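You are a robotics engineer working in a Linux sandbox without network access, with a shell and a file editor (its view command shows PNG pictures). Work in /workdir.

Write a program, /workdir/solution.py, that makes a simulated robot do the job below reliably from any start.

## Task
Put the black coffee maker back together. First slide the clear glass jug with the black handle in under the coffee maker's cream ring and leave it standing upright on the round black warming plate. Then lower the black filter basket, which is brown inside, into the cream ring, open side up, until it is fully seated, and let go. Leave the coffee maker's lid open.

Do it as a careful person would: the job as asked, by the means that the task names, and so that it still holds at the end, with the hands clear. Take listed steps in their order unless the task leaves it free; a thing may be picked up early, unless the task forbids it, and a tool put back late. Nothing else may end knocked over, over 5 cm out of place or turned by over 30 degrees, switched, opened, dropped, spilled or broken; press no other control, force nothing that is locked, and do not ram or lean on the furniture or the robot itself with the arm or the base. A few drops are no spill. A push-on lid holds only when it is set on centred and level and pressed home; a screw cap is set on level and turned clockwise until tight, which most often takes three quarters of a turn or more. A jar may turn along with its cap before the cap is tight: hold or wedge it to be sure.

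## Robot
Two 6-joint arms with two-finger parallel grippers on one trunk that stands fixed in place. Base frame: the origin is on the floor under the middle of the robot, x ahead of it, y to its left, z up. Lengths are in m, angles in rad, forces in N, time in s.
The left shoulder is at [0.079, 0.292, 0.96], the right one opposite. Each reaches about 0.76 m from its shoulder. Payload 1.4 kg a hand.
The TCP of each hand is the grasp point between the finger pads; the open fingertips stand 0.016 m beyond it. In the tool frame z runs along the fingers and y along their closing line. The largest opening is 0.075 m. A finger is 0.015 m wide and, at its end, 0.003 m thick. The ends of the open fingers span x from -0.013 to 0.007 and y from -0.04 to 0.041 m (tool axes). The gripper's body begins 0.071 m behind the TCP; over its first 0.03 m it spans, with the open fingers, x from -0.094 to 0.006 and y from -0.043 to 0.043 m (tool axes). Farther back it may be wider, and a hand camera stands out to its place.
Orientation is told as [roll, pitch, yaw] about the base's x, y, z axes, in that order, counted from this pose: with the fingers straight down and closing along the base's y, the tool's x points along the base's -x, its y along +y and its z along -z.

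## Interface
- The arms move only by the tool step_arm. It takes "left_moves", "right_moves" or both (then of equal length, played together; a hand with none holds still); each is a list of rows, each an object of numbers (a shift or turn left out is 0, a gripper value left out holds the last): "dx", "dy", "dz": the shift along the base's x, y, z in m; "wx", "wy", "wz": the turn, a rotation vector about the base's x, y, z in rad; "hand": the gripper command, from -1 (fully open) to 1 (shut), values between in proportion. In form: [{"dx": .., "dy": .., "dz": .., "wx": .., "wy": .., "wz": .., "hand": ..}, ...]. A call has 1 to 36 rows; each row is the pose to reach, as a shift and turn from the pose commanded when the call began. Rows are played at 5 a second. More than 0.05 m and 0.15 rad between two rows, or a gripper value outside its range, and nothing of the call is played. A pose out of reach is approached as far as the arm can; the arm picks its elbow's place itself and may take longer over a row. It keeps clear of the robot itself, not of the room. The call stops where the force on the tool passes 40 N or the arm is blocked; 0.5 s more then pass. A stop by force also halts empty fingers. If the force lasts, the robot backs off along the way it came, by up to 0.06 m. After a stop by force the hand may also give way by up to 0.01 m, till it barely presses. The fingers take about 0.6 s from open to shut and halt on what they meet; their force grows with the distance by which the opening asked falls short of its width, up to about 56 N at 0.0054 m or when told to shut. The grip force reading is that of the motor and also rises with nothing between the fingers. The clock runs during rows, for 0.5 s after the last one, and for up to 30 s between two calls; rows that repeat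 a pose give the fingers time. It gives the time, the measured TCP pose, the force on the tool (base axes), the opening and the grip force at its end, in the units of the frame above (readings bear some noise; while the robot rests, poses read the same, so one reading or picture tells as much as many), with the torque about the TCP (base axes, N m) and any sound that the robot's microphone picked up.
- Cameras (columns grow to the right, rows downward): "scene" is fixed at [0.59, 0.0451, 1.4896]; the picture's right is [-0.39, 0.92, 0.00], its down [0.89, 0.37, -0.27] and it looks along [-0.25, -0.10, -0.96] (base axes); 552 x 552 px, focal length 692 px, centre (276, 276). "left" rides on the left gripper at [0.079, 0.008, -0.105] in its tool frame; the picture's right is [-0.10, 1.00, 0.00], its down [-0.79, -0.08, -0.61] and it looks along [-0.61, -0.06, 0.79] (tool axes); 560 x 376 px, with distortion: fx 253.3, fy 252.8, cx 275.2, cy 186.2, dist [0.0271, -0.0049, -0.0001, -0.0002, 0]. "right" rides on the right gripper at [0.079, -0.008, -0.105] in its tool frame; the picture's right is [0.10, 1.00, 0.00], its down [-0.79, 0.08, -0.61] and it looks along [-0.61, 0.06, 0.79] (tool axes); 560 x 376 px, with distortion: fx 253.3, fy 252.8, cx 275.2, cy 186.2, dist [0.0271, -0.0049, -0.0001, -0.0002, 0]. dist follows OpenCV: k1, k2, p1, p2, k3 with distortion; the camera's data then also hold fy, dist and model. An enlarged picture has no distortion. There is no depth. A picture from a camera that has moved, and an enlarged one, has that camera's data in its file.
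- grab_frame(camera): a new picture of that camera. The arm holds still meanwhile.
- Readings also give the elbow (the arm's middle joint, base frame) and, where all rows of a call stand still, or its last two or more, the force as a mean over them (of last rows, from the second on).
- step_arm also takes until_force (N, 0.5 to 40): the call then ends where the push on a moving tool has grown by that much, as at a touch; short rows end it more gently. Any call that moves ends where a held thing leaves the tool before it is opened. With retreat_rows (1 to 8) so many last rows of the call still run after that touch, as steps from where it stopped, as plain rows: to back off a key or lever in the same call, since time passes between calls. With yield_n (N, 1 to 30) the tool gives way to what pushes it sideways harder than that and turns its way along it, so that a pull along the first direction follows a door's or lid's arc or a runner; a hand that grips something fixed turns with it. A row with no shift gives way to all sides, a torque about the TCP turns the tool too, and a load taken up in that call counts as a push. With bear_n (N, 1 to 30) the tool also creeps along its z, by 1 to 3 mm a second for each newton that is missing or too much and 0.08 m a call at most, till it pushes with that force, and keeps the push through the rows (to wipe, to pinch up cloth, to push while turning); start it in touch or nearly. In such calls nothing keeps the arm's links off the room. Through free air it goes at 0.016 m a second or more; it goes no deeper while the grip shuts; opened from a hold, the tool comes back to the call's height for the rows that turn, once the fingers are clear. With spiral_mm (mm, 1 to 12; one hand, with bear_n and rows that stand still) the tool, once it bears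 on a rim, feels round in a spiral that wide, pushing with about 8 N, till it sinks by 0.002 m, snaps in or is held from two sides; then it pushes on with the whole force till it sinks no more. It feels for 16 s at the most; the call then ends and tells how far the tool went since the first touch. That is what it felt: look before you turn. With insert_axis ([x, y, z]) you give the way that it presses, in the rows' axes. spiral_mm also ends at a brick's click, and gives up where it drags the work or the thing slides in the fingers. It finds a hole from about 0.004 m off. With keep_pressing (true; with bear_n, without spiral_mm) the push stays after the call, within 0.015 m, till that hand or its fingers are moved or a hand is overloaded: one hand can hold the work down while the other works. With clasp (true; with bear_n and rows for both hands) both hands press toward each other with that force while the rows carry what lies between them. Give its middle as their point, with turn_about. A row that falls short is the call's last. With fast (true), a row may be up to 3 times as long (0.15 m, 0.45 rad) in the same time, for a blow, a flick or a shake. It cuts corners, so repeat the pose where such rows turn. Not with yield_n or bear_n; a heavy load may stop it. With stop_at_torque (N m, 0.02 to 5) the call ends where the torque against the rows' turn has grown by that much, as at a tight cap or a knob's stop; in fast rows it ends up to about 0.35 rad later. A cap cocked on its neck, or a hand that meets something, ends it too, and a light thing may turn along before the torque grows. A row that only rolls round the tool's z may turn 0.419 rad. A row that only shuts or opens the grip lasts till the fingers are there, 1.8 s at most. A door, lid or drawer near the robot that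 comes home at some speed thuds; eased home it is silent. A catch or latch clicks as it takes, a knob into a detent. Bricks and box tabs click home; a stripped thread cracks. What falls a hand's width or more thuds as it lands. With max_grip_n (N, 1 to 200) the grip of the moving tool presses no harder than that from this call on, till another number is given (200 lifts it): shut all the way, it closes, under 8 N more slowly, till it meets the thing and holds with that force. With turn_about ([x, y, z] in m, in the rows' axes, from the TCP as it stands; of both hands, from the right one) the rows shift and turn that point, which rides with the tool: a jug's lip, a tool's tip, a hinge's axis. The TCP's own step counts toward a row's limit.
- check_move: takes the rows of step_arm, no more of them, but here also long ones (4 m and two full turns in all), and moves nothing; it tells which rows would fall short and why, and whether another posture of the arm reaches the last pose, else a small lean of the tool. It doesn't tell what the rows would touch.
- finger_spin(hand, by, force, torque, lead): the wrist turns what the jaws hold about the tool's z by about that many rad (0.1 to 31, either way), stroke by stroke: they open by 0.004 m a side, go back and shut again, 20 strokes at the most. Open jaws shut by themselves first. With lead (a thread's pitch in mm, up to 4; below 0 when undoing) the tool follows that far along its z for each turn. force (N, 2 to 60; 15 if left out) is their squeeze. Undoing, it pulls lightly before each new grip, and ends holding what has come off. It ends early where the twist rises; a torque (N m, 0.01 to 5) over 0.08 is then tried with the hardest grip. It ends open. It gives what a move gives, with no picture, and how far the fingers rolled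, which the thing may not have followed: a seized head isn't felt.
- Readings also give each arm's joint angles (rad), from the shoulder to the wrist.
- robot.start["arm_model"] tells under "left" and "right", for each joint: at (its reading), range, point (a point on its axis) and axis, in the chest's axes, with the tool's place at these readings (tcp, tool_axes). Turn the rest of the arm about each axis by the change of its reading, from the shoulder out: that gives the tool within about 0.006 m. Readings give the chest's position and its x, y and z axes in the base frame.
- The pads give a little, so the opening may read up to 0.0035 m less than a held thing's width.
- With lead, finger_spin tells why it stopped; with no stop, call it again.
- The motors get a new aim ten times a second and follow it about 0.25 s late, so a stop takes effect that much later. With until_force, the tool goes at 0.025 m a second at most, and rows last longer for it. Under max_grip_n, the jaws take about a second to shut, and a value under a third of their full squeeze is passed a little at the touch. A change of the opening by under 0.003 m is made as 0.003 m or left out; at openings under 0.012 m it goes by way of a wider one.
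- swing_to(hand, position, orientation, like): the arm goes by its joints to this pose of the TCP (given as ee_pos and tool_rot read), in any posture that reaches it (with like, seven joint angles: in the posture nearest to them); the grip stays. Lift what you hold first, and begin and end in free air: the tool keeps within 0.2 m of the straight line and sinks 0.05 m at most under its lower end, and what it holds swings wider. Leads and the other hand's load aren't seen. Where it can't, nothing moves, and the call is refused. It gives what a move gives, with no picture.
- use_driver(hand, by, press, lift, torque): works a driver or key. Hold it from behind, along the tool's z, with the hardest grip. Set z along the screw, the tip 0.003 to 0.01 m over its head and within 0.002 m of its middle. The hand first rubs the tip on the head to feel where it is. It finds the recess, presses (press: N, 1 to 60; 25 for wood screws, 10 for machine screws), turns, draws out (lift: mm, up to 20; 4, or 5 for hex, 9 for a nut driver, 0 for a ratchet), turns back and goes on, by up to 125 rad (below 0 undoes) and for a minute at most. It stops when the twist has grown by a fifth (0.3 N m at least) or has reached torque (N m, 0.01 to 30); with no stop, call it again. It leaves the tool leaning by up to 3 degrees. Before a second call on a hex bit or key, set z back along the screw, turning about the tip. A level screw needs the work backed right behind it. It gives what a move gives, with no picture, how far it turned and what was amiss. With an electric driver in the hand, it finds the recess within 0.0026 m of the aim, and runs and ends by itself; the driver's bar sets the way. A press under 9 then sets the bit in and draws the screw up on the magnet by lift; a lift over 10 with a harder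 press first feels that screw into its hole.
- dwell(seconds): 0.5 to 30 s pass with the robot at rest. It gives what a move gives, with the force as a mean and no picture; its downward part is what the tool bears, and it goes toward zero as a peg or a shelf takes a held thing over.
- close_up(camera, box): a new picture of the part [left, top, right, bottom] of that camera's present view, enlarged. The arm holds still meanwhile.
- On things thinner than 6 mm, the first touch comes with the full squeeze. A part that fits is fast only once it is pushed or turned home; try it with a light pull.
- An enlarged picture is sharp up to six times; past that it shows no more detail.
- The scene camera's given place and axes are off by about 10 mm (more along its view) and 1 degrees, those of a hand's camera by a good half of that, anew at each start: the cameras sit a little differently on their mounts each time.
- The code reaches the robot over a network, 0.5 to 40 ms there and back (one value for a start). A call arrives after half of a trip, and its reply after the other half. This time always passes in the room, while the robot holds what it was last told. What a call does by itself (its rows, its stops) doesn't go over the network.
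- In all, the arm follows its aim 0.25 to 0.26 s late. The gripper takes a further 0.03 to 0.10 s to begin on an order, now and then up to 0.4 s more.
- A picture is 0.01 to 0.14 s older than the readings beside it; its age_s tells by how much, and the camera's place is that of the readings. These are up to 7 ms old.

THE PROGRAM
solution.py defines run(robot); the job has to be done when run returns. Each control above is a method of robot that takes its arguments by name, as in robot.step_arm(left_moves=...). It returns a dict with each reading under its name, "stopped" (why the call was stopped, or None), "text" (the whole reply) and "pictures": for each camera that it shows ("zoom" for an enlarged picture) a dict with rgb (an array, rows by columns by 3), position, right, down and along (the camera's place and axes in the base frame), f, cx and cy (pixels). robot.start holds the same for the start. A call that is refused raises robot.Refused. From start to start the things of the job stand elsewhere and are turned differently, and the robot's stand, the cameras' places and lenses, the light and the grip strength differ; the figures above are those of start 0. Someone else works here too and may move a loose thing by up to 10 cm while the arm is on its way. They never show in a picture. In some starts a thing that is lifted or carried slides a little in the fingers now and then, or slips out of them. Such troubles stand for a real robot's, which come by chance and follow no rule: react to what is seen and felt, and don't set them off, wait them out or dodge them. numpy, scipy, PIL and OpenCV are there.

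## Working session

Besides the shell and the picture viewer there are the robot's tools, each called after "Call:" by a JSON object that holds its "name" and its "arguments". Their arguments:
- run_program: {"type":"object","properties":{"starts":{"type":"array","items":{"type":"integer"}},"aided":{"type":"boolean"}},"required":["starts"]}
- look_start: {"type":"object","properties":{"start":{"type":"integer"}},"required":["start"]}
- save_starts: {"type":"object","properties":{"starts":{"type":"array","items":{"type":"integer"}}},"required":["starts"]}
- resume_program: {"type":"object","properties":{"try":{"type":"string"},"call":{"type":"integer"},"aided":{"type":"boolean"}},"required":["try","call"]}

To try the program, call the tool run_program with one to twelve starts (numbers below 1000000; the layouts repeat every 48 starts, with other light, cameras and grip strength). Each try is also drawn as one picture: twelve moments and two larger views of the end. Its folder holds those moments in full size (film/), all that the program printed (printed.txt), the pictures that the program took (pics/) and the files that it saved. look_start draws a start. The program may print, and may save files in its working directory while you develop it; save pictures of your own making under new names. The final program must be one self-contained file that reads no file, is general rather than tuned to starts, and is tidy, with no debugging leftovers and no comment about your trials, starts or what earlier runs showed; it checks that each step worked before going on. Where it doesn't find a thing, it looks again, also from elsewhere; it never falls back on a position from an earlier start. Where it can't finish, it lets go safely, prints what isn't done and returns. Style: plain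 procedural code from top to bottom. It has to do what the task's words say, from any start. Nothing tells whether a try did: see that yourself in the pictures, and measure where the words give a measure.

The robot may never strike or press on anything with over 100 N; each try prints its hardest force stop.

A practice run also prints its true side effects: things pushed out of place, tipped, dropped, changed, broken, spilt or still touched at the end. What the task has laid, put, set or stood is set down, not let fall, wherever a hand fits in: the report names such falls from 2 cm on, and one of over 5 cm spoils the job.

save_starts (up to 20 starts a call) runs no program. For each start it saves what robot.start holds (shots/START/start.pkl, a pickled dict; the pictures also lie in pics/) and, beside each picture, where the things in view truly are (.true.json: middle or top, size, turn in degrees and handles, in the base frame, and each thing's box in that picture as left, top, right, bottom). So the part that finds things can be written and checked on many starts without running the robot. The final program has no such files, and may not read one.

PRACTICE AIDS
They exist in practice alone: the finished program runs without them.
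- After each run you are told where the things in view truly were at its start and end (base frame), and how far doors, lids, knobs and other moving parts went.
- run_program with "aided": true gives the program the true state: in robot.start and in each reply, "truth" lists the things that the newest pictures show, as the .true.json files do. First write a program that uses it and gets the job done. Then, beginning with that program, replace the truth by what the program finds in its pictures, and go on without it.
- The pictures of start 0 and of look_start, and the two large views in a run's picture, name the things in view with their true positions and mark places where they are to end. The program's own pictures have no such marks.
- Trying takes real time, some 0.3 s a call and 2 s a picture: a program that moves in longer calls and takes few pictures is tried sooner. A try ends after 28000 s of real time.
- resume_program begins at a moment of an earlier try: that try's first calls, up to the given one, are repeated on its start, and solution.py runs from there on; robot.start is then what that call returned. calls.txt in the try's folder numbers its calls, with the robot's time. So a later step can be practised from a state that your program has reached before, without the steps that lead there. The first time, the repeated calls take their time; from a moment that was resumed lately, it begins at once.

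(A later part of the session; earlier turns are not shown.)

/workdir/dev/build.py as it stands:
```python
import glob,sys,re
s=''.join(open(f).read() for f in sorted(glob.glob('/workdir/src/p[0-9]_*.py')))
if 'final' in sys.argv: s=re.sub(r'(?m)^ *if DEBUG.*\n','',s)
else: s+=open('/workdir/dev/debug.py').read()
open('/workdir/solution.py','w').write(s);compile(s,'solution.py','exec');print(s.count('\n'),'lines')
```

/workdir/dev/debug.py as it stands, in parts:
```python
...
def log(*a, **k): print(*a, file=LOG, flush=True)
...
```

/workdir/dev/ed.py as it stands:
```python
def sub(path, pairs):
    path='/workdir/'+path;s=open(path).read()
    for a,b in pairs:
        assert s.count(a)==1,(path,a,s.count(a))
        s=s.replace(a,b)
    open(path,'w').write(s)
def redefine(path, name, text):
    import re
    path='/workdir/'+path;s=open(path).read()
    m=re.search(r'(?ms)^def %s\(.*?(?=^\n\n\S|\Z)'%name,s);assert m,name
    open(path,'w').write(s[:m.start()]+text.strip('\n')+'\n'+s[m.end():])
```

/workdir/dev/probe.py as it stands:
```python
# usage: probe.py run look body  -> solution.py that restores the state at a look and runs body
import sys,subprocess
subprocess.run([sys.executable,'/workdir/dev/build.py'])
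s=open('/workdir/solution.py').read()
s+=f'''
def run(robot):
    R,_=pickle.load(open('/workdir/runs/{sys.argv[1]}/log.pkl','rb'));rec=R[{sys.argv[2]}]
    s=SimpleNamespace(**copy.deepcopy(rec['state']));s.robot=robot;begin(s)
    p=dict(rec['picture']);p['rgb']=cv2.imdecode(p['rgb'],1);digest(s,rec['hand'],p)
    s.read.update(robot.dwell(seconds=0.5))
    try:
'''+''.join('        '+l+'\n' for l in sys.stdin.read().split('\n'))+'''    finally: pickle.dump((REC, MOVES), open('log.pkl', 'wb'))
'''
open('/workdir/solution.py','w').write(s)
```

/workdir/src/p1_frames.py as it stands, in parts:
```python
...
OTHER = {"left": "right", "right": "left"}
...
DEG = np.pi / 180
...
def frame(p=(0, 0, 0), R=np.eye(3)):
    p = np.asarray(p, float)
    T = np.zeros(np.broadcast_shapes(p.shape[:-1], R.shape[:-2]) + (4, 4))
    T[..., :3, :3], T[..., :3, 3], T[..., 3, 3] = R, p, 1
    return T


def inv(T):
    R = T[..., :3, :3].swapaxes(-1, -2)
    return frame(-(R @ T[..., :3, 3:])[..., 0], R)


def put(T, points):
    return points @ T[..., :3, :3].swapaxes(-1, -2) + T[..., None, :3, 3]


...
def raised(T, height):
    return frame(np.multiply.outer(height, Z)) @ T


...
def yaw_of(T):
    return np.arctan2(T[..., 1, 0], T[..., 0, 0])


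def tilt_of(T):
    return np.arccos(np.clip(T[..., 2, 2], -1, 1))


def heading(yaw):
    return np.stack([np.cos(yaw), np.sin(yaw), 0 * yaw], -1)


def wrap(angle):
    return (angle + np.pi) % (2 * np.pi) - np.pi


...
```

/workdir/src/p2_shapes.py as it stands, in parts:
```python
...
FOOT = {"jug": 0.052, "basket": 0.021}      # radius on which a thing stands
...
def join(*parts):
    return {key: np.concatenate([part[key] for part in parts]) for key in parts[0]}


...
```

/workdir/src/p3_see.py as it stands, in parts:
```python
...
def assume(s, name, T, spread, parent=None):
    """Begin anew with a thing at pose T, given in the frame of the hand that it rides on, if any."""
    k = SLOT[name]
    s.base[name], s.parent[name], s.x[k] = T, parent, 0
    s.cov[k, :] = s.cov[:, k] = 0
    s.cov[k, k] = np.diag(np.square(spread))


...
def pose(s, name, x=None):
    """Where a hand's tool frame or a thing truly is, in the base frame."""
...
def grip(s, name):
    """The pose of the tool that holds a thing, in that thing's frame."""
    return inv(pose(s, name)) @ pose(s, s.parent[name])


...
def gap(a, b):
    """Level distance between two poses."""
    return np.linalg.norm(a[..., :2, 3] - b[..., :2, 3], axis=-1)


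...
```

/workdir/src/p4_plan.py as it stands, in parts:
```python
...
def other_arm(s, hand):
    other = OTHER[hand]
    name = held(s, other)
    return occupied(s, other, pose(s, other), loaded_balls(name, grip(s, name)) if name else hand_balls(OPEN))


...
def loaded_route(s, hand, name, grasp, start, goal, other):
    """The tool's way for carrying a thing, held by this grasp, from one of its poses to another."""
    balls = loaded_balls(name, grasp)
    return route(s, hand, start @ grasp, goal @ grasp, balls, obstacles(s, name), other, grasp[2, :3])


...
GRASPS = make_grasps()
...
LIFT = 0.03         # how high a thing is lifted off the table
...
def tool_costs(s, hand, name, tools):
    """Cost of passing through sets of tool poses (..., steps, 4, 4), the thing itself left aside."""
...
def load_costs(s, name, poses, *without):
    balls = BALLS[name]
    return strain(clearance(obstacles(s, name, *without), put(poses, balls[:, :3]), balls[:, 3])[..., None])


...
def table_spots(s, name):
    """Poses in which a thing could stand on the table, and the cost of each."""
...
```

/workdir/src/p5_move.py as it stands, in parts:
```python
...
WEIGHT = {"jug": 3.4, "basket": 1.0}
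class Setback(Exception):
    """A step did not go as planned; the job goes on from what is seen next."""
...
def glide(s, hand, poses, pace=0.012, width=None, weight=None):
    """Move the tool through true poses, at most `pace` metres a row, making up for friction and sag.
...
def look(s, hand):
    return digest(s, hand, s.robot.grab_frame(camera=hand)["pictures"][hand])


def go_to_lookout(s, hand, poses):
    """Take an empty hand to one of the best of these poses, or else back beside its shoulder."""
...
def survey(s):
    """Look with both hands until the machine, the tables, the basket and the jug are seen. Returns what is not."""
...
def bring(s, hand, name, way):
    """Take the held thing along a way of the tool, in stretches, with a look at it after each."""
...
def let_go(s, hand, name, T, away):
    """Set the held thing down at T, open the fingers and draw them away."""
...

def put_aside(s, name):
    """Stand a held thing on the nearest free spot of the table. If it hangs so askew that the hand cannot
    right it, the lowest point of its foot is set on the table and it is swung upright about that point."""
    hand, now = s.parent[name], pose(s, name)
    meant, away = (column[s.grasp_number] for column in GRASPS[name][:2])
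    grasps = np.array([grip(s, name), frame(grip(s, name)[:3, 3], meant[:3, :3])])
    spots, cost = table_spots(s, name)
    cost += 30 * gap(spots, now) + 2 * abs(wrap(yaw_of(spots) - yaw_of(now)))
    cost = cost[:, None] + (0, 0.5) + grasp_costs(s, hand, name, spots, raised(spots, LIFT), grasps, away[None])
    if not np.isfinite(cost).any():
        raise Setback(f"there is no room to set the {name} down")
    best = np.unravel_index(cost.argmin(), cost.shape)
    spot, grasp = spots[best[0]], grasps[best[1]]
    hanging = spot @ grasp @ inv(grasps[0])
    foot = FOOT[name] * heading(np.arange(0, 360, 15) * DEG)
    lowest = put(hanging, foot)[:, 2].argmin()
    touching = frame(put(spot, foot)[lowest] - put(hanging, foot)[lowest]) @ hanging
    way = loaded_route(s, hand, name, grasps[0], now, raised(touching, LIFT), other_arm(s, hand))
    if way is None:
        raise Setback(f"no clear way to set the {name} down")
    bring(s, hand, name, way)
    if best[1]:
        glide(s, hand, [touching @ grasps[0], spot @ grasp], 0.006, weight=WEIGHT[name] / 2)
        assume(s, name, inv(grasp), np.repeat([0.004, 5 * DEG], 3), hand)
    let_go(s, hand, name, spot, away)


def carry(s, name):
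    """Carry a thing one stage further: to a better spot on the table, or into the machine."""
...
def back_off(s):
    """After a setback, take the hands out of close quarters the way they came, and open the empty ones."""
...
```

Call:
{"name": "resume_program", "arguments": {"try": "runs/015_start20", "call": 94, "aided": true}}

```text
start 20: the program crashed; ended at 198 s after 1 calls; force stops 0; side effects: coffee jug is still touched; picture: runs/017_start20/film.png
truly, at the start (base frame, m): coffee jug middle [0.401, -0.124, 0.547], turned -117.0 degrees; warming plate top [0.591, 0.203, 0.449], turned -115.0 degrees; filter basket middle [0.519, 0.021, 0.526], turned 138.0 degrees; basket holder top [0.591, 0.203, 0.603], turned -115.0 degrees; coffee maker switch middle [0.514, 0.239, 0.639], turned to 0.0 degrees (shut 0.0, open 50.0); radiator valve middle [0.619, -0.322, 0.668], turned to 0.0 degrees (shut 0.0, open 250.0); high side table middle [0.488, -0.064, 0.239], turned -135.0 degrees; coffee maker lid middle [0.748, 0.13, 0.819], turned to 100.0 degrees (shut 0.0, open 100.0)
truly, at the end (base frame, m): coffee jug middle [0.39, 0.164, 0.516], turned -161.0 degrees; filter basket middle [0.519, 0.021, 0.526], turned 138.0 degrees; basket holder top [0.591, 0.203, 0.603], turned -115.0 degrees; coffee maker switch middle [0.514, 0.239, 0.639], turned to 0.0 degrees (shut 0.0, open 50.0); high side table middle [0.488, -0.064, 0.239], turned -135.0 degrees; coffee maker middle [0.628, 0.186, 0.561], turned -115.0 degrees; coffee maker lid middle [0.748, 0.13, 0.819], turned to 100.0 degrees (shut 0.0, open 100.0); low side table middle [0.629, 0.205, 0.209], turned -135.0 degrees; radiator valve middle [0.619, -0.322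, 0.668], turned to 0.0 degrees (shut 0.0, open 250.0)
truly, parts that move: coffee maker switch turns from 0 (shut) to 50 (open) degrees: 0 at the start, 0 to 0 on the way, 0 at the end; radiator valve turns from 0 (shut) to 250 (open) degrees: 0 at the start, 0 to 0 on the way, 0 at the end; coffee maker lid turns from 0 (shut) to 100 (open) degrees: 100 at the start, 100 to 100 on the way, 100 at the end
Traceback (most recent call last):
  File "solution.py", line 1468, in run
    carry(s,'jug');back_off(s);survey(s);carry(s,'jug')
    ~~~~~^^^^^^^^^
  File "solution.py", line 1329, in carry
    return put_aside(s, name)
  File "solution.py", line 1315, in put_aside
    raise Setback(f"no clear way to set the {name} down")
<run_path>.Setback: no clear way to set the jug down
```

```bash
cd /workdir && cut -c1-140 runs/017_start20/log.txt | sed -E 's/ B\[.*//'
```

```text
L0 c0 l F0.65/71/58 b0.79/65/7 j0.75/67/13 M[3 2]1 Jh[2 1 1]-0 t25/25
PLAN jug inf left #0 az0 p20 home
   NOROUTE left load True from [0.35 0.15 0.56] [45 23 21 99] to [0.4  0.   0.64] [65 16  7 99] min [ -3 -36   5  99] [10 11  4 19]
```

```bash
cd /workdir && python - <<'E'
exec(open('/workdir/dev/ed.py').read())
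s=open('src/p4_plan.py').read()
s+='''

def resting_place(s, name):
    """The nearest spot on the table for a held thing, and the tool's pose in the thing's frame once it stands.
    If it hangs so askew that the hand cannot right it, it has to swing upright about the lowest point of its
    foot; the third result is its pose before that, in the spot's frame. None if there is no such place."""
    hand, now, held_as = s.parent[name], pose(s, name), grip(s, name)
    meant, away = (column[s.grasp_number] for column in GRASPS[name][:2])
    foot = FOOT[name] * heading(np.arange(0, 360, 15) * DEG)
    spots, cost = table_spots(s, name)
    cost += 20 * gap(spots, now) + 2 * abs(wrap(yaw_of(spots) - yaw_of(now))) + s.random.uniform(0, 1, len(spots))
    best, least = None, np.inf
    for grasp, extra in ((held_as, 0), (frame(held_as[:3, 3], meant[:3, :3]), 1)):
        hanging = grasp @ inv(held_as)
        swung = put(hanging, foot)
        hanging = frame((foot - swung)[swung[:, 2].argmin()]) @ hanging
        above = raised(spots @ hanging, LIFT)
        tools = np.stack([above @ held_as, spots @ grasp, spots @ frame(away) @ grasp], 1)
        total = cost + extra + load_costs(s, name, above) + tool_costs(s, hand, name, tools)
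        if total.min(initial=np.inf) < least:
            best, least = (spots[total.argmin()], grasp, hanging), total.min()
    return best
'''
open('src/p4_plan.py','w').write(s)
redefine('src/p5_move.py','put_aside','''
def put_aside(s, name):
    """Stand a held thing on the table nearby, even if it cannot be seen."""
    hand = s.parent[name]
    go_to_lookout(s, OTHER[hand], [])
    found = resting_place(s, name)
    if found is None:
        raise Setback(f"there is no room to set the {name} down")
    spot, grasp, hanging = found
    way = loaded_route(s, hand, name, grip(s, name), pose(s, name), raised(spot @ hanging, LIFT), other_arm(s, hand))
    if way is None:
        raise Setback(f"no clear way to set the {name} down")
    bring(s, hand, name, way)
    if tilt_of(hanging) > 3 * DEG:
        glide(s, hand, [spot @ hanging @ grip(s, name), spot @ grasp], 0.006, weight=WEIGHT[name] / 2)
        assume(s, name, inv(grasp), np.repeat([0.004, 5 * DEG], 3), hand)
    look(s, hand)
    let_go(s, hand, name, spot, GRASPS[name][1][s.grasp_number])
''')
E
python dev/probe.py 015_start20 38 <<'E'
s.caution=0.0
carry(s,'jug');back_off(s);survey(s);carry(s,'jug')
E
```

```text
1473 lines
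```

Call:
{"name": "resume_program", "arguments": {"try": "runs/015_start20", "call": 94, "aided": true}}

```text
start 20: the program ran to its end; ended at 303 s after 68 calls; force stops 0; side effects: none; picture: runs/018_start20/film.png
truly, at the start (base frame, m): coffee jug middle [0.401, -0.124, 0.547], turned -117.0 degrees; warming plate top [0.591, 0.203, 0.449], turned -115.0 degrees; filter basket middle [0.519, 0.021, 0.526], turned 138.0 degrees; basket holder top [0.591, 0.203, 0.603], turned -115.0 degrees; coffee maker switch middle [0.514, 0.239, 0.639], turned to 0.0 degrees (shut 0.0, open 50.0); radiator valve middle [0.619, -0.322, 0.668], turned to 0.0 degrees (shut 0.0, open 250.0); high side table middle [0.488, -0.064, 0.239], turned -135.0 degrees; coffee maker lid middle [0.748, 0.13, 0.819], turned to 100.0 degrees (shut 0.0, open 100.0)
truly, at the end (base frame, m): coffee jug middle [0.571, 0.196, 0.517], turned -160.0 degrees; filter basket middle [0.519, 0.021, 0.526], turned 138.0 degrees; basket holder top [0.591, 0.203, 0.603], turned -115.0 degrees; coffee maker switch middle [0.514, 0.239, 0.639], turned to 0.0 degrees (shut 0.0, open 50.0); coffee maker middle [0.628, 0.186, 0.561], turned -115.0 degrees; low side table middle [0.629, 0.205, 0.209], turned -135.0 degrees; high side table middle [0.488, -0.064, 0.239], turned -135.0 degrees; coffee maker lid middle [0.748, 0.13, 0.819], turned to 100.0 degrees (shut 0.0, open 100.0); radiator valve middle [0.619, -0.322, 0.668], turned to 0.0 degrees (shut 0.0, open 250.0)
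truly, parts that move: coffee maker switch turns from 0 (shut) to 50 (open) degrees: 0 at the start, 0 to 0 on the way, 0 at the end; radiator valve turns from 0 (shut) to 250 (open) degrees: 0 at the start, 0 to 0 on the way, 0 at the end; coffee maker lid turns from 0 (shut) to 100 (open) degrees: 100 at the start, 100 to 100 on the way, 100 at the end
```

```bash
cd /workdir && cut -c1-140 runs/018_start20/log.txt | sed -E 's/ B\[.*//'
```

```text
L0 c0 l F0.65/71/58 b0.79/65/7 j0.75/67/13 
PLAN jug inf left #0 az0 p20 home
  m r22 [0 0 0] 0.5 F [2 0 1] w 0.075 
  m l11 [ 1  2 -2] 0.7 F [ 0  1 -3] w 0.0143 
L1 c3 l F0.92/156/123 b0.83/56/0 j0.78/78/9 
  m l10 [ 0 -2 -1] 0.6 F [ 0 -1 -4] w 0.0143 
L2 c5 l F0.38/-8/-8 b- j0.62/33/-2 
  m l9 [-2 -3  5] 0.4 F [-2  4  0] w 0.0143 
L3 c7 l F0.74/126/98 b- j0.77/75/14 
  m l11 [ 1 -1  2] 0.1 F [-6  7  5] w 0.0143 
  m l25 [ 10 -11  15] 3.7 F [-1  1  3] w 0.0143 
L4 c10 l F0.67/35/36 b- j0.67/48/3 
  m l4 [-1  0 -4] 0.5 F [1 1 3] w 0.0143 
  m l2 [-1  2 -4] 0.4 F [ 2 -2  0] w 0.0143 
  m l2 [-1  2 -3] 0.4 F [ 2 -3 -4] w 0.0143 
  m l3 [-1  0  2] 0.1 F [-2  3  5] w 0.0143 
  m l3 [0 0 1] 0.4 F [-1  2  4] w 0.0143 
  m l6 [-5  7 -9] 1.8 F [ 1 -2 -5] w 0.0442 
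  m l3 [0 2 0] 0.5 F [ 1  0 -4] w 0.0442 
L5 c19 l F0.77/77/53 b- j0.92/149/41 
L6 c20 r F0.79/343/83 b0.86/89/0 j0.86/215/50 M[3 2]0 J[5 2 1]0 t0/0
  m r15 [1 1 0] 0.3 F [-5 -3  1] w 0.075 
L7 c22 r F0.84/353/57 b0.88/123/13 j0.87/152/26 M[2 3]0 J[5 1 1]0 t0/0
  m l25 [-3 -4  2] 0.7 F [-1  0 -1] w 0.075 
L8 c24 l F0.76/297/53 b0.90/173/11 j0.72/87/2 M[2 2]2 J[4 0 0]0 t0/0
PLAN jug 0.6 left #4 az0 p30 home
  m r9 [-1  0  2] 0.7 F [-2  1  1] w 0.075 
L9 c26 r F0.79/528/99 b0.99/152/16 j0.86/225/54 M[3 2]1 J[5 2 1]1 t0/0
  m l13 [ 5 -1  9] 1.0 F [-2  4  4] w 0.044 
L10 c28 l F0.82/93/84 b0.84/108/0 j0.85/159/20 M[3 2]0 J[6 1 1]1 t0/0
  m l7 [-1 -2  1] 0.7 F [-3  2  2] w 0.044 
L11 c30 l F0.74/40/46 b0.55/12/0 j0.85/107/9 M[3 2]0 J[8 3 1]1 t0/0
  m l2 [ 2 -1  1] 0.8 F [ 0 -2  0] w 0.044 
  m l8 [-2  1 -2] 0.3 F [-2  2  3] w 0.044 
L12 c33 l F0.77/66/26 b- j0.82/93/30 M[3 2]0 J[6 2 1]1 t0/0
  m l2 [ 0  0 -1] 0.5 F [ 1  0 -1] w 0.044 
  m l10 [ 0  1 -3] 0.2 F [ 2 -3 -8] w 0.0143 
L13 c37 r F0.80/478/119 b1.00/106/16 j0.82/191/28 M[3 2]0 Jh[5 0 1]1 t1/0
L14 c38 l F0.82/70/39 b0.70/57/0 j0.76/88/20 M[3 2]0 Jh[6 1 0]1 t1/0
  m l9 [2 0 2] 0.4 F [ 2 -3 -7] w 0.0143 
L15 c40 l F0.86/190/162 b0.71/52/0 j0.87/126/29 M[3 2]0 Jh[6 0 2]0 t1/0
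  m l9 [-1  2 -2] 0.6 F [ 1 -2 -7] w 0.0143 
L16 c42 l F0.72/90/23 b0.83/52/0 j0.81/104/28 M[3 2]0 Jh[6 3 1]1 t1/0
  m l10 [0 1 5] 0.3 F [-1  2  0] w 0.0143 
L17 c44 l F0.82/122/83 b0.88/100/2 j0.79/96/16 M[3 2]0 Jh[3 2 0]1 t1/1
  m l10 [ 3 -1  0] 1.0 F [ 0 -2  1] w 0.0143 
  m r15 [-1  2 -1] 0.5 F [-6 -4  3] w 0.075 
L18 c47 r F0.78/276/63 b0.93/78/13 j0.85/187/19 M[2 2]1 Jh[ 1 5 -1]1 t1/2
L19 c48 l F0.84/237/61 b0.78/60/7 j0.81/104/20 M[2 2]0 Jh[3 2 1]0 t1/2
  m l2 [1 1 0] 0.3 F [ 0  0 -1] w 0.0143 
  m l7 [ 2 -3 -2] 0.4 F [-1  2 -6] w 0.0143 
L20 c51 l F0.77/147/40 b- j0.76/87/26 M[2 2]0 Jh[3 2 0]1 t0/1
  m l2 [ 0 -1  0] 0.3 F [-1  0 -6] w 0.0143 
  m l7 [ 4 -3  2] 0.8 F [-2  0  0] w 0.0143 
L21 c54 l F0.69/98/45 b- j0.87/124/33 M[2 2]0 Jh[3 2 0]0 t1/2
  m l2 [ 2 -2  0] 0.4 F [-1  1  0] w 0.0143 
  m l7 [ 4 -1  4] 0.8 F [-2 -1  1] w 0.0143 j[ 5 -2 18] t1
L22 c57 r F0.83/245/41 b0.74/51/16 j0.87/118/25 M[2 2]0 Jh[3 4 0]-0 t2/1
L23 c58 l F0.65/63/5 b- j0.86/117/28 M[2 2]-0 Jh[3 3 0]0 t1/1
  m l2 [-2  0 -1] 0.4 F [-2  1  0] w 0.0143 j[-1  2 10] t1
  m l2 [0 0 0] 0.3 F [-2  1  1] w 0.0143 j[1 1 6] t1
  m l3 [1 0 1] 0.1 F [-1  0  2] w 0.0143 j[1 2 2] t1
  m l5 [1 0 0] 0.4 F [-2  0  5] w 0.0143 j[2 1 1] t0
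  m l6 [-6  2 -7] 1.3 F [ 1  0 -2] w 0.0444 j[2 1 1] t0
  m l3 [-2  2 -2] 0.3 F [ 1 -1 -6] w 0.0444 j[2 1 1] t0
L24 c66 l F0.68/111/38 b- j0.88/130/29 M[2 2]0 J[5 5 1]1 t0/0
L25 c67 r F0.81/246/58 b0.81/65/14 j0.88/168/41 M[2 2]0 J[3 4 0]0 t0/0
```

```bash
cd /workdir && python dev/build.py && cat > dev/sum.py <<'E'
import sys,glob,re
for d in sorted(glob.glob(f'/workdir/runs/{sys.argv[1]}_start*'),key=lambda d:int(d.split('start')[1])):
    L=open(d+'/log.txt').read().split('\n');o=[]
    for l in L:
        if l.startswith('PLAN'): w=l.split();o.append(f"{w[1][0]}{w[3][0]}{w[4]}{'H' if 'home' in l else ''}")
        elif l.startswith('Setback'): o.append('!'+l[9:].replace('the ','')[:34])
        elif 'NOROUTE' in l: o.append('nr')
        elif 'SOUND' in l: o.append('SND')
    print(d.split('start')[1],' '.join(o))
E
```

```text
1473 lines
```

Call:
{"name": "run_program", "arguments": {"starts": [10,17,2,19,20,21,22,23,24,25,26,27], "aided": true}}

```text
start 10: the program ran to its end; ended at 230 s after 135 calls; force stops 0; side effects: none; picture: runs/019_start10/film.png
truly, at the start (base frame, m): coffee jug middle [0.543, -0.167, 0.547], turned 30.0 degrees; warming plate top [0.556, 0.168, 0.449], turned -115.0 degrees; filter basket middle [0.455, -0.025, 0.526], turned -135.0 degrees; basket holder top [0.556, 0.168, 0.603], turned -115.0 degrees; floor cloth middle [0.305, -0.672, 0.695], its own corners [[0.4, -0.492, 0.656], [0.125, -0.768, 0.658], [0.222, -0.865, 0.706], [0.497, -0.588, 0.706]], 84% lying open; coffee maker switch middle [0.478, 0.204, 0.639], turned to 0.0 degrees (shut 0.0, open 50.0); radiator valve middle [0.584, -0.357, 0.668], turned to 0.0 degrees (shut 0.0, open 250.0); coffee maker lid middle [0.713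, 0.094, 0.819], turned to 100.0 degrees (shut 0.0, open 100.0)
truly, at the end (base frame, m): coffee jug middle [0.536, 0.153, 0.517], turned -150.0 degrees; filter basket middle [0.544, 0.174, 0.65], turned 155.0 degrees; basket holder top [0.556, 0.168, 0.603], turned -115.0 degrees; coffee maker switch middle [0.478, 0.204, 0.639], turned to 0.0 degrees (shut 0.0, open 50.0); radiator valve middle [0.584, -0.357, 0.668], turned to 0.0 degrees (shut 0.0, open 250.0); high side table middle [0.453, -0.099, 0.239], turned -135.0 degrees; coffee maker lid middle [0.713, 0.094, 0.819], turned to 100.0 degrees (shut 0.0, open 100.0); coffee maker middle [0.592, 0.151, 0.561], turned -115.0 degrees; low side table middle [0.594, 0.17, 0.209], turned -135.0 degrees
truly, parts that move: coffee maker switch turns from 0 (shut) to 50 (open) degrees: 0 at the start, 0 to 0 on the way, 0 at the end; radiator valve turns from 0 (shut) to 250 (open) degrees: 0 at the start, 0 to 0 on the way, 0 at the end; coffee maker lid turns from 0 (shut) to 100 (open) degrees: 100 at the start, 100 to 100 on the way, 100 at the end
Done.
real 467 cpu 57

start 17: the program ran to its end; ended at 208 s after 125 calls; force stops 0; side effects: none; picture: runs/019_start17/film.png
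truly, at the start (base frame, m): coffee jug middle [0.469, -0.2, 0.547], turned -49.0 degrees; warming plate top [0.627, 0.168, 0.449], turned -115.0 degrees; filter basket middle [0.526, -0.025, 0.526], turned -135.0 degrees; basket holder top [0.627, 0.168, 0.603], turned -115.0 degrees; coffee maker switch middle [0.549, 0.204, 0.639], turned to 0.0 degrees (shut 0.0, open 50.0); radiator valve middle [0.654, -0.357, 0.668], turned to 0.0 degrees (shut 0.0, open 250.0); coffee maker lid middle [0.784, 0.094, 0.819], turned to 100.0 degrees (shut 0.0, open 100.0)
truly, at the end (base frame, m): coffee jug middle [0.606, 0.158, 0.517], turned -160.0 degrees; filter basket middle [0.613, 0.163, 0.65], turned -167.0 degrees; basket holder top [0.627, 0.168, 0.603], turned -115.0 degrees; coffee maker switch middle [0.549, 0.204, 0.639], turned to 0.0 degrees (shut 0.0, open 50.0); high side table middle [0.523, -0.099, 0.239], turned -135.0 degrees; radiator valve middle [0.654, -0.357, 0.668], turned to 0.0 degrees (shut 0.0, open 250.0); coffee maker middle [0.663, 0.151, 0.561], turned -115.0 degrees; coffee maker lid middle [0.784, 0.094, 0.819], turned to 100.0 degrees (shut 0.0, open 100.0); low side table middle [0.665, 0.17, 0.209], turned -135.0 degrees
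truly, parts that move: coffee maker switch turns from 0 (shut) to 50 (open) degrees: 0 at the start, 0 to 0 on the way, 0 at the end; radiator valve turns from 0 (shut) to 250 (open) degrees: 0 at the start, 0 to 0 on the way, 0 at the end; coffee maker lid turns from 0 (shut) to 100 (open) degrees: 100 at the start, 100 to 100 on the way, 100 at the end
Done.
real 471 cpu 48

start 2: the program ran to its end; ended at 194 s after 122 calls; force stops 0; side effects: none; picture: runs/019_start2/film.png
truly, at the start (base frame, m): coffee jug middle [0.457, -0.165, 0.547], turned -135.0 degrees; warming plate top [0.591, 0.203, 0.449], turned -115.0 degrees; filter basket middle [0.416, -0.004, 0.526], turned -138.0 degrees; basket holder top [0.591, 0.203, 0.603], turned -115.0 degrees; coffee maker switch middle [0.514, 0.239, 0.639], turned to 0.0 degrees (shut 0.0, open 50.0); radiator valve middle [0.619, -0.322, 0.668], turned to 0.0 degrees (shut 0.0, open 250.0); coffee maker lid middle [0.748, 0.13, 0.819], turned to 100.0 degrees (shut 0.0, open 100.0); high side table middle [0.488, -0.064, 0.239], turned -135.0 degrees
truly, at the end (base frame, m): coffee jug middle [0.571, 0.195, 0.517], turned -161.0 degrees; filter basket middle [0.579, 0.209, 0.65], turned 154.0 degrees; coffee maker switch middle [0.514, 0.239, 0.639], turned to 0.0 degrees (shut 0.0, open 50.0); radiator valve middle [0.619, -0.322, 0.668], turned to 0.0 degrees (shut 0.0, open 250.0); high side table middle [0.488, -0.064, 0.239], turned -135.0 degrees; coffee maker lid middle [0.748, 0.13, 0.819], turned to 100.0 degrees (shut 0.0, open 100.0); coffee maker middle [0.628, 0.186, 0.561], turned -115.0 degrees; low side table middle [0.629, 0.205, 0.209], turned -135.0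 degrees
truly, parts that move: coffee maker switch turns from 0 (shut) to 50 (open) degrees: 0 at the start, 0 to 0 on the way, 0 at the end; radiator valve turns from 0 (shut) to 250 (open) degrees: 0 at the start, 0 to 0 on the way, 0 at the end; coffee maker lid turns from 0 (shut) to 100 (open) degrees: 100 at the start, 100 to 100 on the way, 100 at the end
Done.
real 422 cpu 49

start 19: the program ran to its end; ended at 252 s after 157 calls; force stops 0; side effects: none; picture: runs/019_start19/film.png
truly, at the start (base frame, m): coffee jug middle [0.539, -0.164, 0.547], turned -126.0 degrees; warming plate top [0.591, 0.203, 0.449], turned -115.0 degrees; filter basket middle [0.491, 0.01, 0.526], turned -135.0 degrees; basket holder top [0.591, 0.203, 0.603], turned -115.0 degrees; coffee maker switch middle [0.514, 0.239, 0.639], turned to 0.0 degrees (shut 0.0, open 50.0); radiator valve middle [0.619, -0.322, 0.668], turned to 0.0 degrees (shut 0.0, open 250.0); coffee maker lid middle [0.748, 0.13, 0.819], turned to 100.0 degrees (shut 0.0, open 100.0)
truly, at the end (base frame, m): coffee jug middle [0.57, 0.194, 0.517], turned -160.0 degrees; filter basket middle [0.58, 0.206, 0.65], turned -175.0 degrees; coffee maker switch middle [0.514, 0.239, 0.639], turned to 0.1 degrees (shut 0.0, open 50.0); radiator valve middle [0.619, -0.322, 0.668], turned to 0.0 degrees (shut 0.0, open 250.0); high side table middle [0.488, -0.064, 0.239], turned -135.0 degrees; coffee maker lid middle [0.748, 0.13, 0.819], turned to 100.0 degrees (shut 0.0, open 100.0); coffee maker middle [0.628, 0.186, 0.561], turned -115.0 degrees; low side table middle [0.629, 0.205, 0.209], turned -135.0 degrees
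truly, parts that move: coffee maker switch turns from 0 (shut) to 50 (open) degrees: 0 at the start, 0 to 0.1 on the way, 0.1 at the end; radiator valve turns from 0 (shut) to 250 (open) degrees: 0 at the start, 0 to 0 on the way, 0 at the end; coffee maker lid turns from 0 (shut) to 100 (open) degrees: 100 at the start, 100 to 100 on the way, 100 at the end
Setback: stopped in row 8 (left hand): the held thing left the tool; the commanded pose is now the measured one
Setback: the basket cannot be set down as it is held now
Done.
real 537 cpu 59

start 20: the program ran to its end; ended at 270 s after 157 calls; force stops 0; side effects: none; picture: runs/019_start20/film.png
truly, at the start (base frame, m): coffee jug middle [0.401, -0.124, 0.547], turned -117.0 degrees; warming plate top [0.591, 0.203, 0.449], turned -115.0 degrees; filter basket middle [0.519, 0.021, 0.526], turned 138.0 degrees; basket holder top [0.591, 0.203, 0.603], turned -115.0 degrees; coffee maker switch middle [0.514, 0.239, 0.639], turned to 0.0 degrees (shut 0.0, open 50.0); radiator valve middle [0.619, -0.322, 0.668], turned to 0.0 degrees (shut 0.0, open 250.0); high side table middle [0.488, -0.064, 0.239], turned -135.0 degrees; coffee maker lid middle [0.748, 0.13, 0.819], turned to 100.0 degrees (shut 0.0, open 100.0)
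truly, at the end (base frame, m): coffee jug middle [0.569, 0.194, 0.517], turned -161.0 degrees; filter basket middle [0.584, 0.21, 0.65], turned 148.0 degrees; coffee maker switch middle [0.514, 0.239, 0.639], turned to 0.1 degrees (shut 0.0, open 50.0); radiator valve middle [0.619, -0.322, 0.668], turned to 0.0 degrees (shut 0.0, open 250.0); high side table middle [0.488, -0.064, 0.239], turned -135.0 degrees; coffee maker middle [0.628, 0.186, 0.561], turned -115.0 degrees; coffee maker lid middle [0.748, 0.13, 0.819], turned to 100.0 degrees (shut 0.0, open 100.0); low side table middle [0.629, 0.205, 0.209], turned -135.0 degrees
truly, parts that move: coffee maker switch turns from 0 (shut) to 50 (open) degrees: 0 at the start, 0 to 0.1 on the way, 0.1 at the end; radiator valve turns from 0 (shut) to 250 (open) degrees: 0 at the start, 0 to 0 on the way, 0 at the end; coffee maker lid turns from 0 (shut) to 100 (open) degrees: 100 at the start, 100 to 100 on the way, 100 at the end
Setback: the jug cannot be set down as it is held now
Setback: the jug cannot be set down as it is held now
Done.
real 635 cpu 65

start 21: the program ran to its end; ended at 244 s after 152 calls; force stops 0; side effects: none; picture: runs/019_start21/film.png
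truly, at the start (base frame, m): coffee jug middle [0.507, -0.188, 0.547], turned -134.0 degrees; warming plate top [0.556, 0.168, 0.449], turned -115.0 degrees; filter basket middle [0.443, -0.021, 0.526], turned 136.0 degrees; basket holder top [0.556, 0.168, 0.603], turned -115.0 degrees; coffee maker switch middle [0.478, 0.204, 0.639], turned to 0.0 degrees (shut 0.0, open 50.0); coffee maker lid middle [0.713, 0.094, 0.819], turned to 100.0 degrees (shut 0.0, open 100.0); radiator valve middle [0.584, -0.357, 0.668], turned to 0.0 degrees (shut 0.0, open 250.0)
truly, at the end (base frame, m): coffee jug middle [0.535, 0.157, 0.517], turned -155.0 degrees; filter basket middle [0.546, 0.176, 0.65], turned 147.0 degrees; basket holder top [0.556, 0.168, 0.603], turned -115.0 degrees; coffee maker switch middle [0.478, 0.204, 0.639], turned to 0.0 degrees (shut 0.0, open 50.0); radiator valve middle [0.584, -0.357, 0.668], turned to 0.0 degrees (shut 0.0, open 250.0); high side table middle [0.453, -0.099, 0.239], turned -135.0 degrees; coffee maker lid middle [0.713, 0.094, 0.819], turned to 100.0 degrees (shut 0.0, open 100.0); coffee maker middle [0.592, 0.151, 0.561], turned -115.0 degrees; low side table middle [0.594, 0.17, 0.209], turned -135.0 degrees
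truly, parts that move: coffee maker switch turns from 0 (shut) to 50 (open) degrees: 0 at the start, 0 to 0 on the way, 0 at the end; coffee maker lid turns from 0 (shut) to 100 (open) degrees: 100 at the start, 100 to 100 on the way, 100 at the end; radiator valve turns from 0 (shut) to 250 (open) degrees: 0 at the start, 0 to 0 on the way, 0 at the end
Setback: stopped in row 6 (right hand): the held thing left the tool; the commanded pose is now the measured one
Done.
real 540 cpu 60

start 22: the program ran to its end; ended at 269 s after 152 calls; force stops 0; side effects: none; picture: runs/019_start22/film.png
truly, at the start (base frame, m): coffee jug middle [0.353, -0.186, 0.547], turned 132.0 degrees; warming plate top [0.521, 0.132, 0.449], turned -115.0 degrees; filter basket middle [0.465, -0.062, 0.526], turned -46.0 degrees; basket holder top [0.521, 0.132, 0.603], turned -115.0 degrees; coffee maker switch middle [0.443, 0.168, 0.639], turned to 0.0 degrees (shut 0.0, open 50.0); coffee maker lid middle [0.678, 0.059, 0.819], turned to 100.0 degrees (shut 0.0, open 100.0); radiator valve middle [0.548, -0.393, 0.668], turned to 0.0 degrees (shut 0.0, open 250.0); coffee maker middle [0.557, 0.115, 0.561], turned -115.0 degrees; high side table middle [0.417, -0.134, 0.239], turned -135.0 degrees
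truly, at the end (base frame, m): coffee jug middle [0.513, 0.156, 0.517], turned 115.0 degrees; filter basket middle [0.512, 0.119, 0.65], turned -136.0 degrees; basket holder top [0.521, 0.132, 0.603], turned -115.0 degrees; coffee maker switch middle [0.443, 0.168, 0.639], turned to 0.0 degrees (shut 0.0, open 50.0); radiator valve middle [0.548, -0.393, 0.668], turned to 0.0 degrees (shut 0.0, open 250.0); high side table middle [0.417, -0.134, 0.239], turned -135.0 degrees; coffee maker middle [0.557, 0.115, 0.561], turned -115.0 degrees; coffee maker lid middle [0.678, 0.059, 0.819], turned to 100.0 degrees (shut 0.0, open 100.0); low side table middle [0.559, 0.134, 0.209], turned -135.0 degrees
truly, parts that move: coffee maker switch turns from 0 (shut) to 50 (open) degrees: 0 at the start, 0 to 0 on the way, 0 at the end; coffee maker lid turns from 0 (shut) to 100 (open) degrees: 100 at the start, 100 to 100 on the way, 100 at the end; radiator valve turns from 0 (shut) to 250 (open) degrees: 0 at the start, 0 to 0 on the way, 0 at the end
Setback: the jug is not where it was
Setback: the jug is not seen in the fingers
Done.
real 662 cpu 75

start 23: the program ran to its end; ended at 275 s after 162 calls; force stops 0; side effects: none; picture: runs/019_start23/film.png
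truly, at the start (base frame, m): coffee jug middle [0.504, -0.181, 0.547], turned 47.0 degrees; warming plate top [0.556, 0.168, 0.449], turned -115.0 degrees; filter basket middle [0.455, -0.025, 0.526], turned -135.0 degrees; basket holder top [0.556, 0.168, 0.603], turned -115.0 degrees; coffee maker switch middle [0.478, 0.204, 0.639], turned to 0.0 degrees (shut 0.0, open 50.0); radiator valve middle [0.584, -0.357, 0.668], turned to 0.0 degrees (shut 0.0, open 250.0); coffee maker lid middle [0.713, 0.094, 0.819], turned to 100.0 degrees (shut 0.0, open 100.0); high side table middle [0.453, -0.099, 0.239], turned -135.0 degrees; coffee maker middle [0.592, 0.151, 0.561], turned -115.0 degrees
truly, at the end (base frame, m): coffee jug middle [0.536, 0.158, 0.517], turned -155.0 degrees; filter basket middle [0.544, 0.175, 0.65], turned 155.0 degrees; basket holder top [0.556, 0.168, 0.603], turned -115.0 degrees; coffee maker switch middle [0.478, 0.204, 0.639], turned to 0.0 degrees (shut 0.0, open 50.0); radiator valve middle [0.584, -0.357, 0.668], turned to 0.0 degrees (shut 0.0, open 250.0); high side table middle [0.453, -0.099, 0.239], turned -135.0 degrees; coffee maker lid middle [0.713, 0.094, 0.819], turned to 100.0 degrees (shut 0.0, open 100.0); coffee maker middle [0.592, 0.151, 0.561], turned -115.0 degrees; low side table middle [0.594, 0.17, 0.209], turned -135.0 degrees
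truly, parts that move: coffee maker switch turns from 0 (shut) to 50 (open) degrees: 0 at the start, 0 to 0 on the way, 0 at the end; radiator valve turns from 0 (shut) to 250 (open) degrees: 0 at the start, 0 to 0 on the way, 0 at the end; coffee maker lid turns from 0 (shut) to 100 (open) degrees: 100 at the start, 100 to 100 on the way, 100 at the end
Setback: the jug is not where it was
Setback: the jug is not in the fingers
Setback: the jug is not where it was
Done.
real 564 cpu 71

start 24: the program ran to its end; ended at 202 s after 122 calls; force stops 0; side effects: none; picture: runs/019_start24/film.png
truly, at the start (base frame, m): coffee jug middle [0.53, -0.17, 0.547], turned 55.0 degrees; warming plate top [0.521, 0.132, 0.449], turned -115.0 degrees; filter basket middle [0.356, -0.077, 0.526], turned -43.0 degrees; basket holder top [0.521, 0.132, 0.603], turned -115.0 degrees; coffee maker switch middle [0.443, 0.168, 0.639], turned to 0.0 degrees (shut 0.0, open 50.0); coffee maker lid middle [0.678, 0.059, 0.819], turned to 100.0 degrees (shut 0.0, open 100.0); radiator valve middle [0.548, -0.393, 0.668], turned to 0.0 degrees (shut 0.0, open 250.0); coffee maker middle [0.557, 0.115, 0.561], turned -115.0 degrees
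truly, at the end (base frame, m): coffee jug middle [0.509, 0.155, 0.517], turned 114.0 degrees; filter basket middle [0.514, 0.144, 0.65], turned 125.0 degrees; basket holder top [0.521, 0.132, 0.603], turned -115.0 degrees; coffee maker switch middle [0.443, 0.168, 0.639], turned to 0.1 degrees (shut 0.0, open 50.0); radiator valve middle [0.548, -0.393, 0.668], turned to 0.0 degrees (shut 0.0, open 250.0); high side table middle [0.417, -0.134, 0.239], turned -135.0 degrees; coffee maker lid middle [0.678, 0.059, 0.819], turned to 100.0 degrees (shut 0.0, open 100.0); coffee maker middle [0.557, 0.115, 0.561], turned -115.0 degrees; low side table middle [0.559, 0.134, 0.209], turned -135.0 degrees
truly, parts that move: coffee maker switch turns from 0 (shut) to 50 (open) degrees: 0 at the start, 0 to 0.1 on the way, 0.1 at the end; coffee maker lid turns from 0 (shut) to 100 (open) degrees: 100 at the start, 100 to 100 on the way, 100 at the end; radiator valve turns from 0 (shut) to 250 (open) degrees: 0 at the start, 0 to 0 on the way, 0 at the end
Done.
real 427 cpu 47

start 25: the program ran to its end; ended at 277 s after 167 calls; force stops 0; side effects: none; picture: runs/019_start25/film.png
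truly, at the start (base frame, m): coffee jug middle [0.457, -0.165, 0.547], turned -135.0 degrees; warming plate top [0.591, 0.203, 0.449], turned -115.0 degrees; filter basket middle [0.416, -0.003, 0.526], turned -136.0 degrees; basket holder top [0.591, 0.203, 0.603], turned -115.0 degrees; coffee maker switch middle [0.514, 0.239, 0.639], turned to 0.0 degrees (shut 0.0, open 50.0); radiator valve middle [0.619, -0.322, 0.668], turned to 0.0 degrees (shut 0.0, open 250.0); coffee maker lid middle [0.748, 0.13, 0.819], turned to 100.0 degrees (shut 0.0, open 100.0); high side table middle [0.488, -0.064, 0.239], turned -135.0 degrees; coffee maker middle [0.628, 0.186, 0.561], turned -115.0 degrees
truly, at the end (base frame, m): coffee jug middle [0.571, 0.194, 0.517], turned -160.0 degrees; filter basket middle [0.582, 0.21, 0.65], turned 149.0 degrees; coffee maker switch middle [0.514, 0.239, 0.639], turned to 0.0 degrees (shut 0.0, open 50.0); radiator valve middle [0.619, -0.322, 0.668], turned to 0.0 degrees (shut 0.0, open 250.0); high side table middle [0.488, -0.064, 0.239], turned -135.0 degrees; coffee maker middle [0.628, 0.186, 0.561], turned -115.0 degrees; coffee maker lid middle [0.748, 0.13, 0.819], turned to 100.0 degrees (shut 0.0, open 100.0); low side table middle [0.629, 0.205, 0.209], turned -135.0 degrees
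truly, parts that move: coffee maker switch turns from 0 (shut) to 50 (open) degrees: 0 at the start, 0 to 0 on the way, 0 at the end; radiator valve turns from 0 (shut) to 250 (open) degrees: 0 at the start, 0 to 0 on the way, 0 at the end; coffee maker lid turns from 0 (shut) to 100 (open) degrees: 100 at the start, 100 to 100 on the way, 100 at the end
Setback: the jug is not where it was
Done.
real 646 cpu 72

start 26: the program ran to its end; ended at 248 s after 154 calls; force stops 0; side effects: none; picture: runs/019_start26/film.png
truly, at the start (base frame, m): coffee jug middle [0.349, -0.217, 0.547], turned 138.0 degrees; warming plate top [0.521, 0.132, 0.449], turned -115.0 degrees; filter basket middle [0.425, -0.074, 0.526], turned 137.0 degrees; basket holder top [0.521, 0.132, 0.603], turned -115.0 degrees; coffee maker switch middle [0.443, 0.168, 0.639], turned to 0.0 degrees (shut 0.0, open 50.0); coffee maker lid middle [0.678, 0.059, 0.819], turned to 100.0 degrees (shut 0.0, open 100.0); radiator valve middle [0.548, -0.393, 0.668], turned to 0.0 degrees (shut 0.0, open 250.0); coffee maker middle [0.557, 0.115, 0.561], turned -115.0 degrees; high side table middle [0.417, -0.134, 0.239], turned -135.0 degrees
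truly, at the end (base frame, m): coffee jug middle [0.513, 0.154, 0.517], turned 115.0 degrees; filter basket middle [0.508, 0.139, 0.65], turned 155.0 degrees; basket holder top [0.521, 0.132, 0.603], turned -115.0 degrees; coffee maker switch middle [0.443, 0.168, 0.639], turned to 0.0 degrees (shut 0.0, open 50.0); radiator valve middle [0.548, -0.393, 0.668], turned to 0.0 degrees (shut 0.0, open 250.0); high side table middle [0.417, -0.134, 0.239], turned -135.0 degrees; coffee maker lid middle [0.678, 0.059, 0.819], turned to 100.0 degrees (shut 0.0, open 100.0); coffee maker middle [0.557, 0.115, 0.561], turned -115.0 degrees; low side table middle [0.559, 0.134, 0.209], turned -135.0 degrees
truly, parts that move: coffee maker switch turns from 0 (shut) to 50 (open) degrees: 0 at the start, 0 to 0 on the way, 0 at the end; coffee maker lid turns from 0 (shut) to 100 (open) degrees: 100 at the start, 100 to 100 on the way, 100 at the end; radiator valve turns from 0 (shut) to 250 (open) degrees: 0 at the start, 0 to 0 on the way, 0 at the end
Setback: the jug cannot be set down as it is held now
Setback: the basket is not where it was
Done.
real 541 cpu 60

start 27: the program ran to its end; ended at 351 s after 205 calls; force stops 0; side effects: none; picture: runs/019_start27/film.png
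truly, at the start (base frame, m): coffee jug middle [0.457, -0.165, 0.547], turned -135.0 degrees; warming plate top [0.591, 0.203, 0.449], turned -115.0 degrees; filter basket middle [0.564, -0.029, 0.526], turned 139.0 degrees; basket holder top [0.591, 0.203, 0.603], turned -115.0 degrees; coffee maker switch middle [0.514, 0.239, 0.639], turned to 0.0 degrees (shut 0.0, open 50.0); radiator valve middle [0.619, -0.322, 0.668], turned to 0.0 degrees (shut 0.0, open 250.0); coffee maker lid middle [0.748, 0.13, 0.819], turned to 100.0 degrees (shut 0.0, open 100.0); high side table middle [0.488, -0.064, 0.239], turned -135.0 degrees
truly, at the end (base frame, m): coffee jug middle [0.573, 0.189, 0.517], turned -154.0 degrees; filter basket middle [0.581, 0.213, 0.65], turned 151.0 degrees; basket holder top [0.591, 0.203, 0.603], turned -115.0 degrees; coffee maker switch middle [0.514, 0.239, 0.639], turned to 0.0 degrees (shut 0.0, open 50.0); radiator valve middle [0.619, -0.322, 0.668], turned to 0.0 degrees (shut 0.0, open 250.0); high side table middle [0.488, -0.064, 0.239], turned -135.0 degrees; coffee maker middle [0.628, 0.186, 0.561], turned -115.0 degrees; coffee maker lid middle [0.748, 0.13, 0.819], turned to 100.0 degrees (shut 0.0, open 100.0); low side table middle [0.629, 0.205, 0.209], turned -135.0 degrees
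truly, parts that move: coffee maker switch turns from 0 (shut) to 50 (open) degrees: 0 at the start, 0 to 0 on the way, 0 at the end; radiator valve turns from 0 (shut) to 250 (open) degrees: 0 at the start, 0 to 0 on the way, 0 at the end; coffee maker lid turns from 0 (shut) to 100 (open) degrees: 100 at the start, 100 to 100 on the way, 100 at the end
Setback: the jug has slid in the fingers
Done.
real 798 cpu 85
```

```bash
cd /workdir && python dev/sum.py 019
```

```text
2 jr#6 jl#2H bl#4H
10 jr#38 jl#4H bl#43H
17 jr#11 jl#2H bl#37H
19 jr#8 jl#2H !stopped in row 8 (left hand): held jl#3H bl#43H !basket cannot be set down as it is bl#43H
20 jr#7 !jug cannot be set down as it is he jr#7 jl#2H !jug cannot be set down as it is he jl#2H bl#4H
21 jr#4 !stopped in row 6 (right hand): hel jr#6 jl#4H bl#4H
22 jl#7 !jug is not where it was jl#0H !jug is not seen in fingers jl#0H jl#2H bl#25H
23 jr#6 !jug is not where it was jr#7 !jug is not in fingers jr#8 !jug is not where it was jr#31 jl#4H bl#43H
24 jr#10 jl#4H bl#2H
25 jr#6 jl#4H !jug is not where it was jr#8 jl#5H bl#4H
26 jl#8 jl#2H !jug cannot be set down as it is he jl#2H bl#4H !basket is not where it was bl#3H
27 jr#8 jl#2H !jug has slid in fingers jl#2 jl#3H br#16 bl#10H
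```

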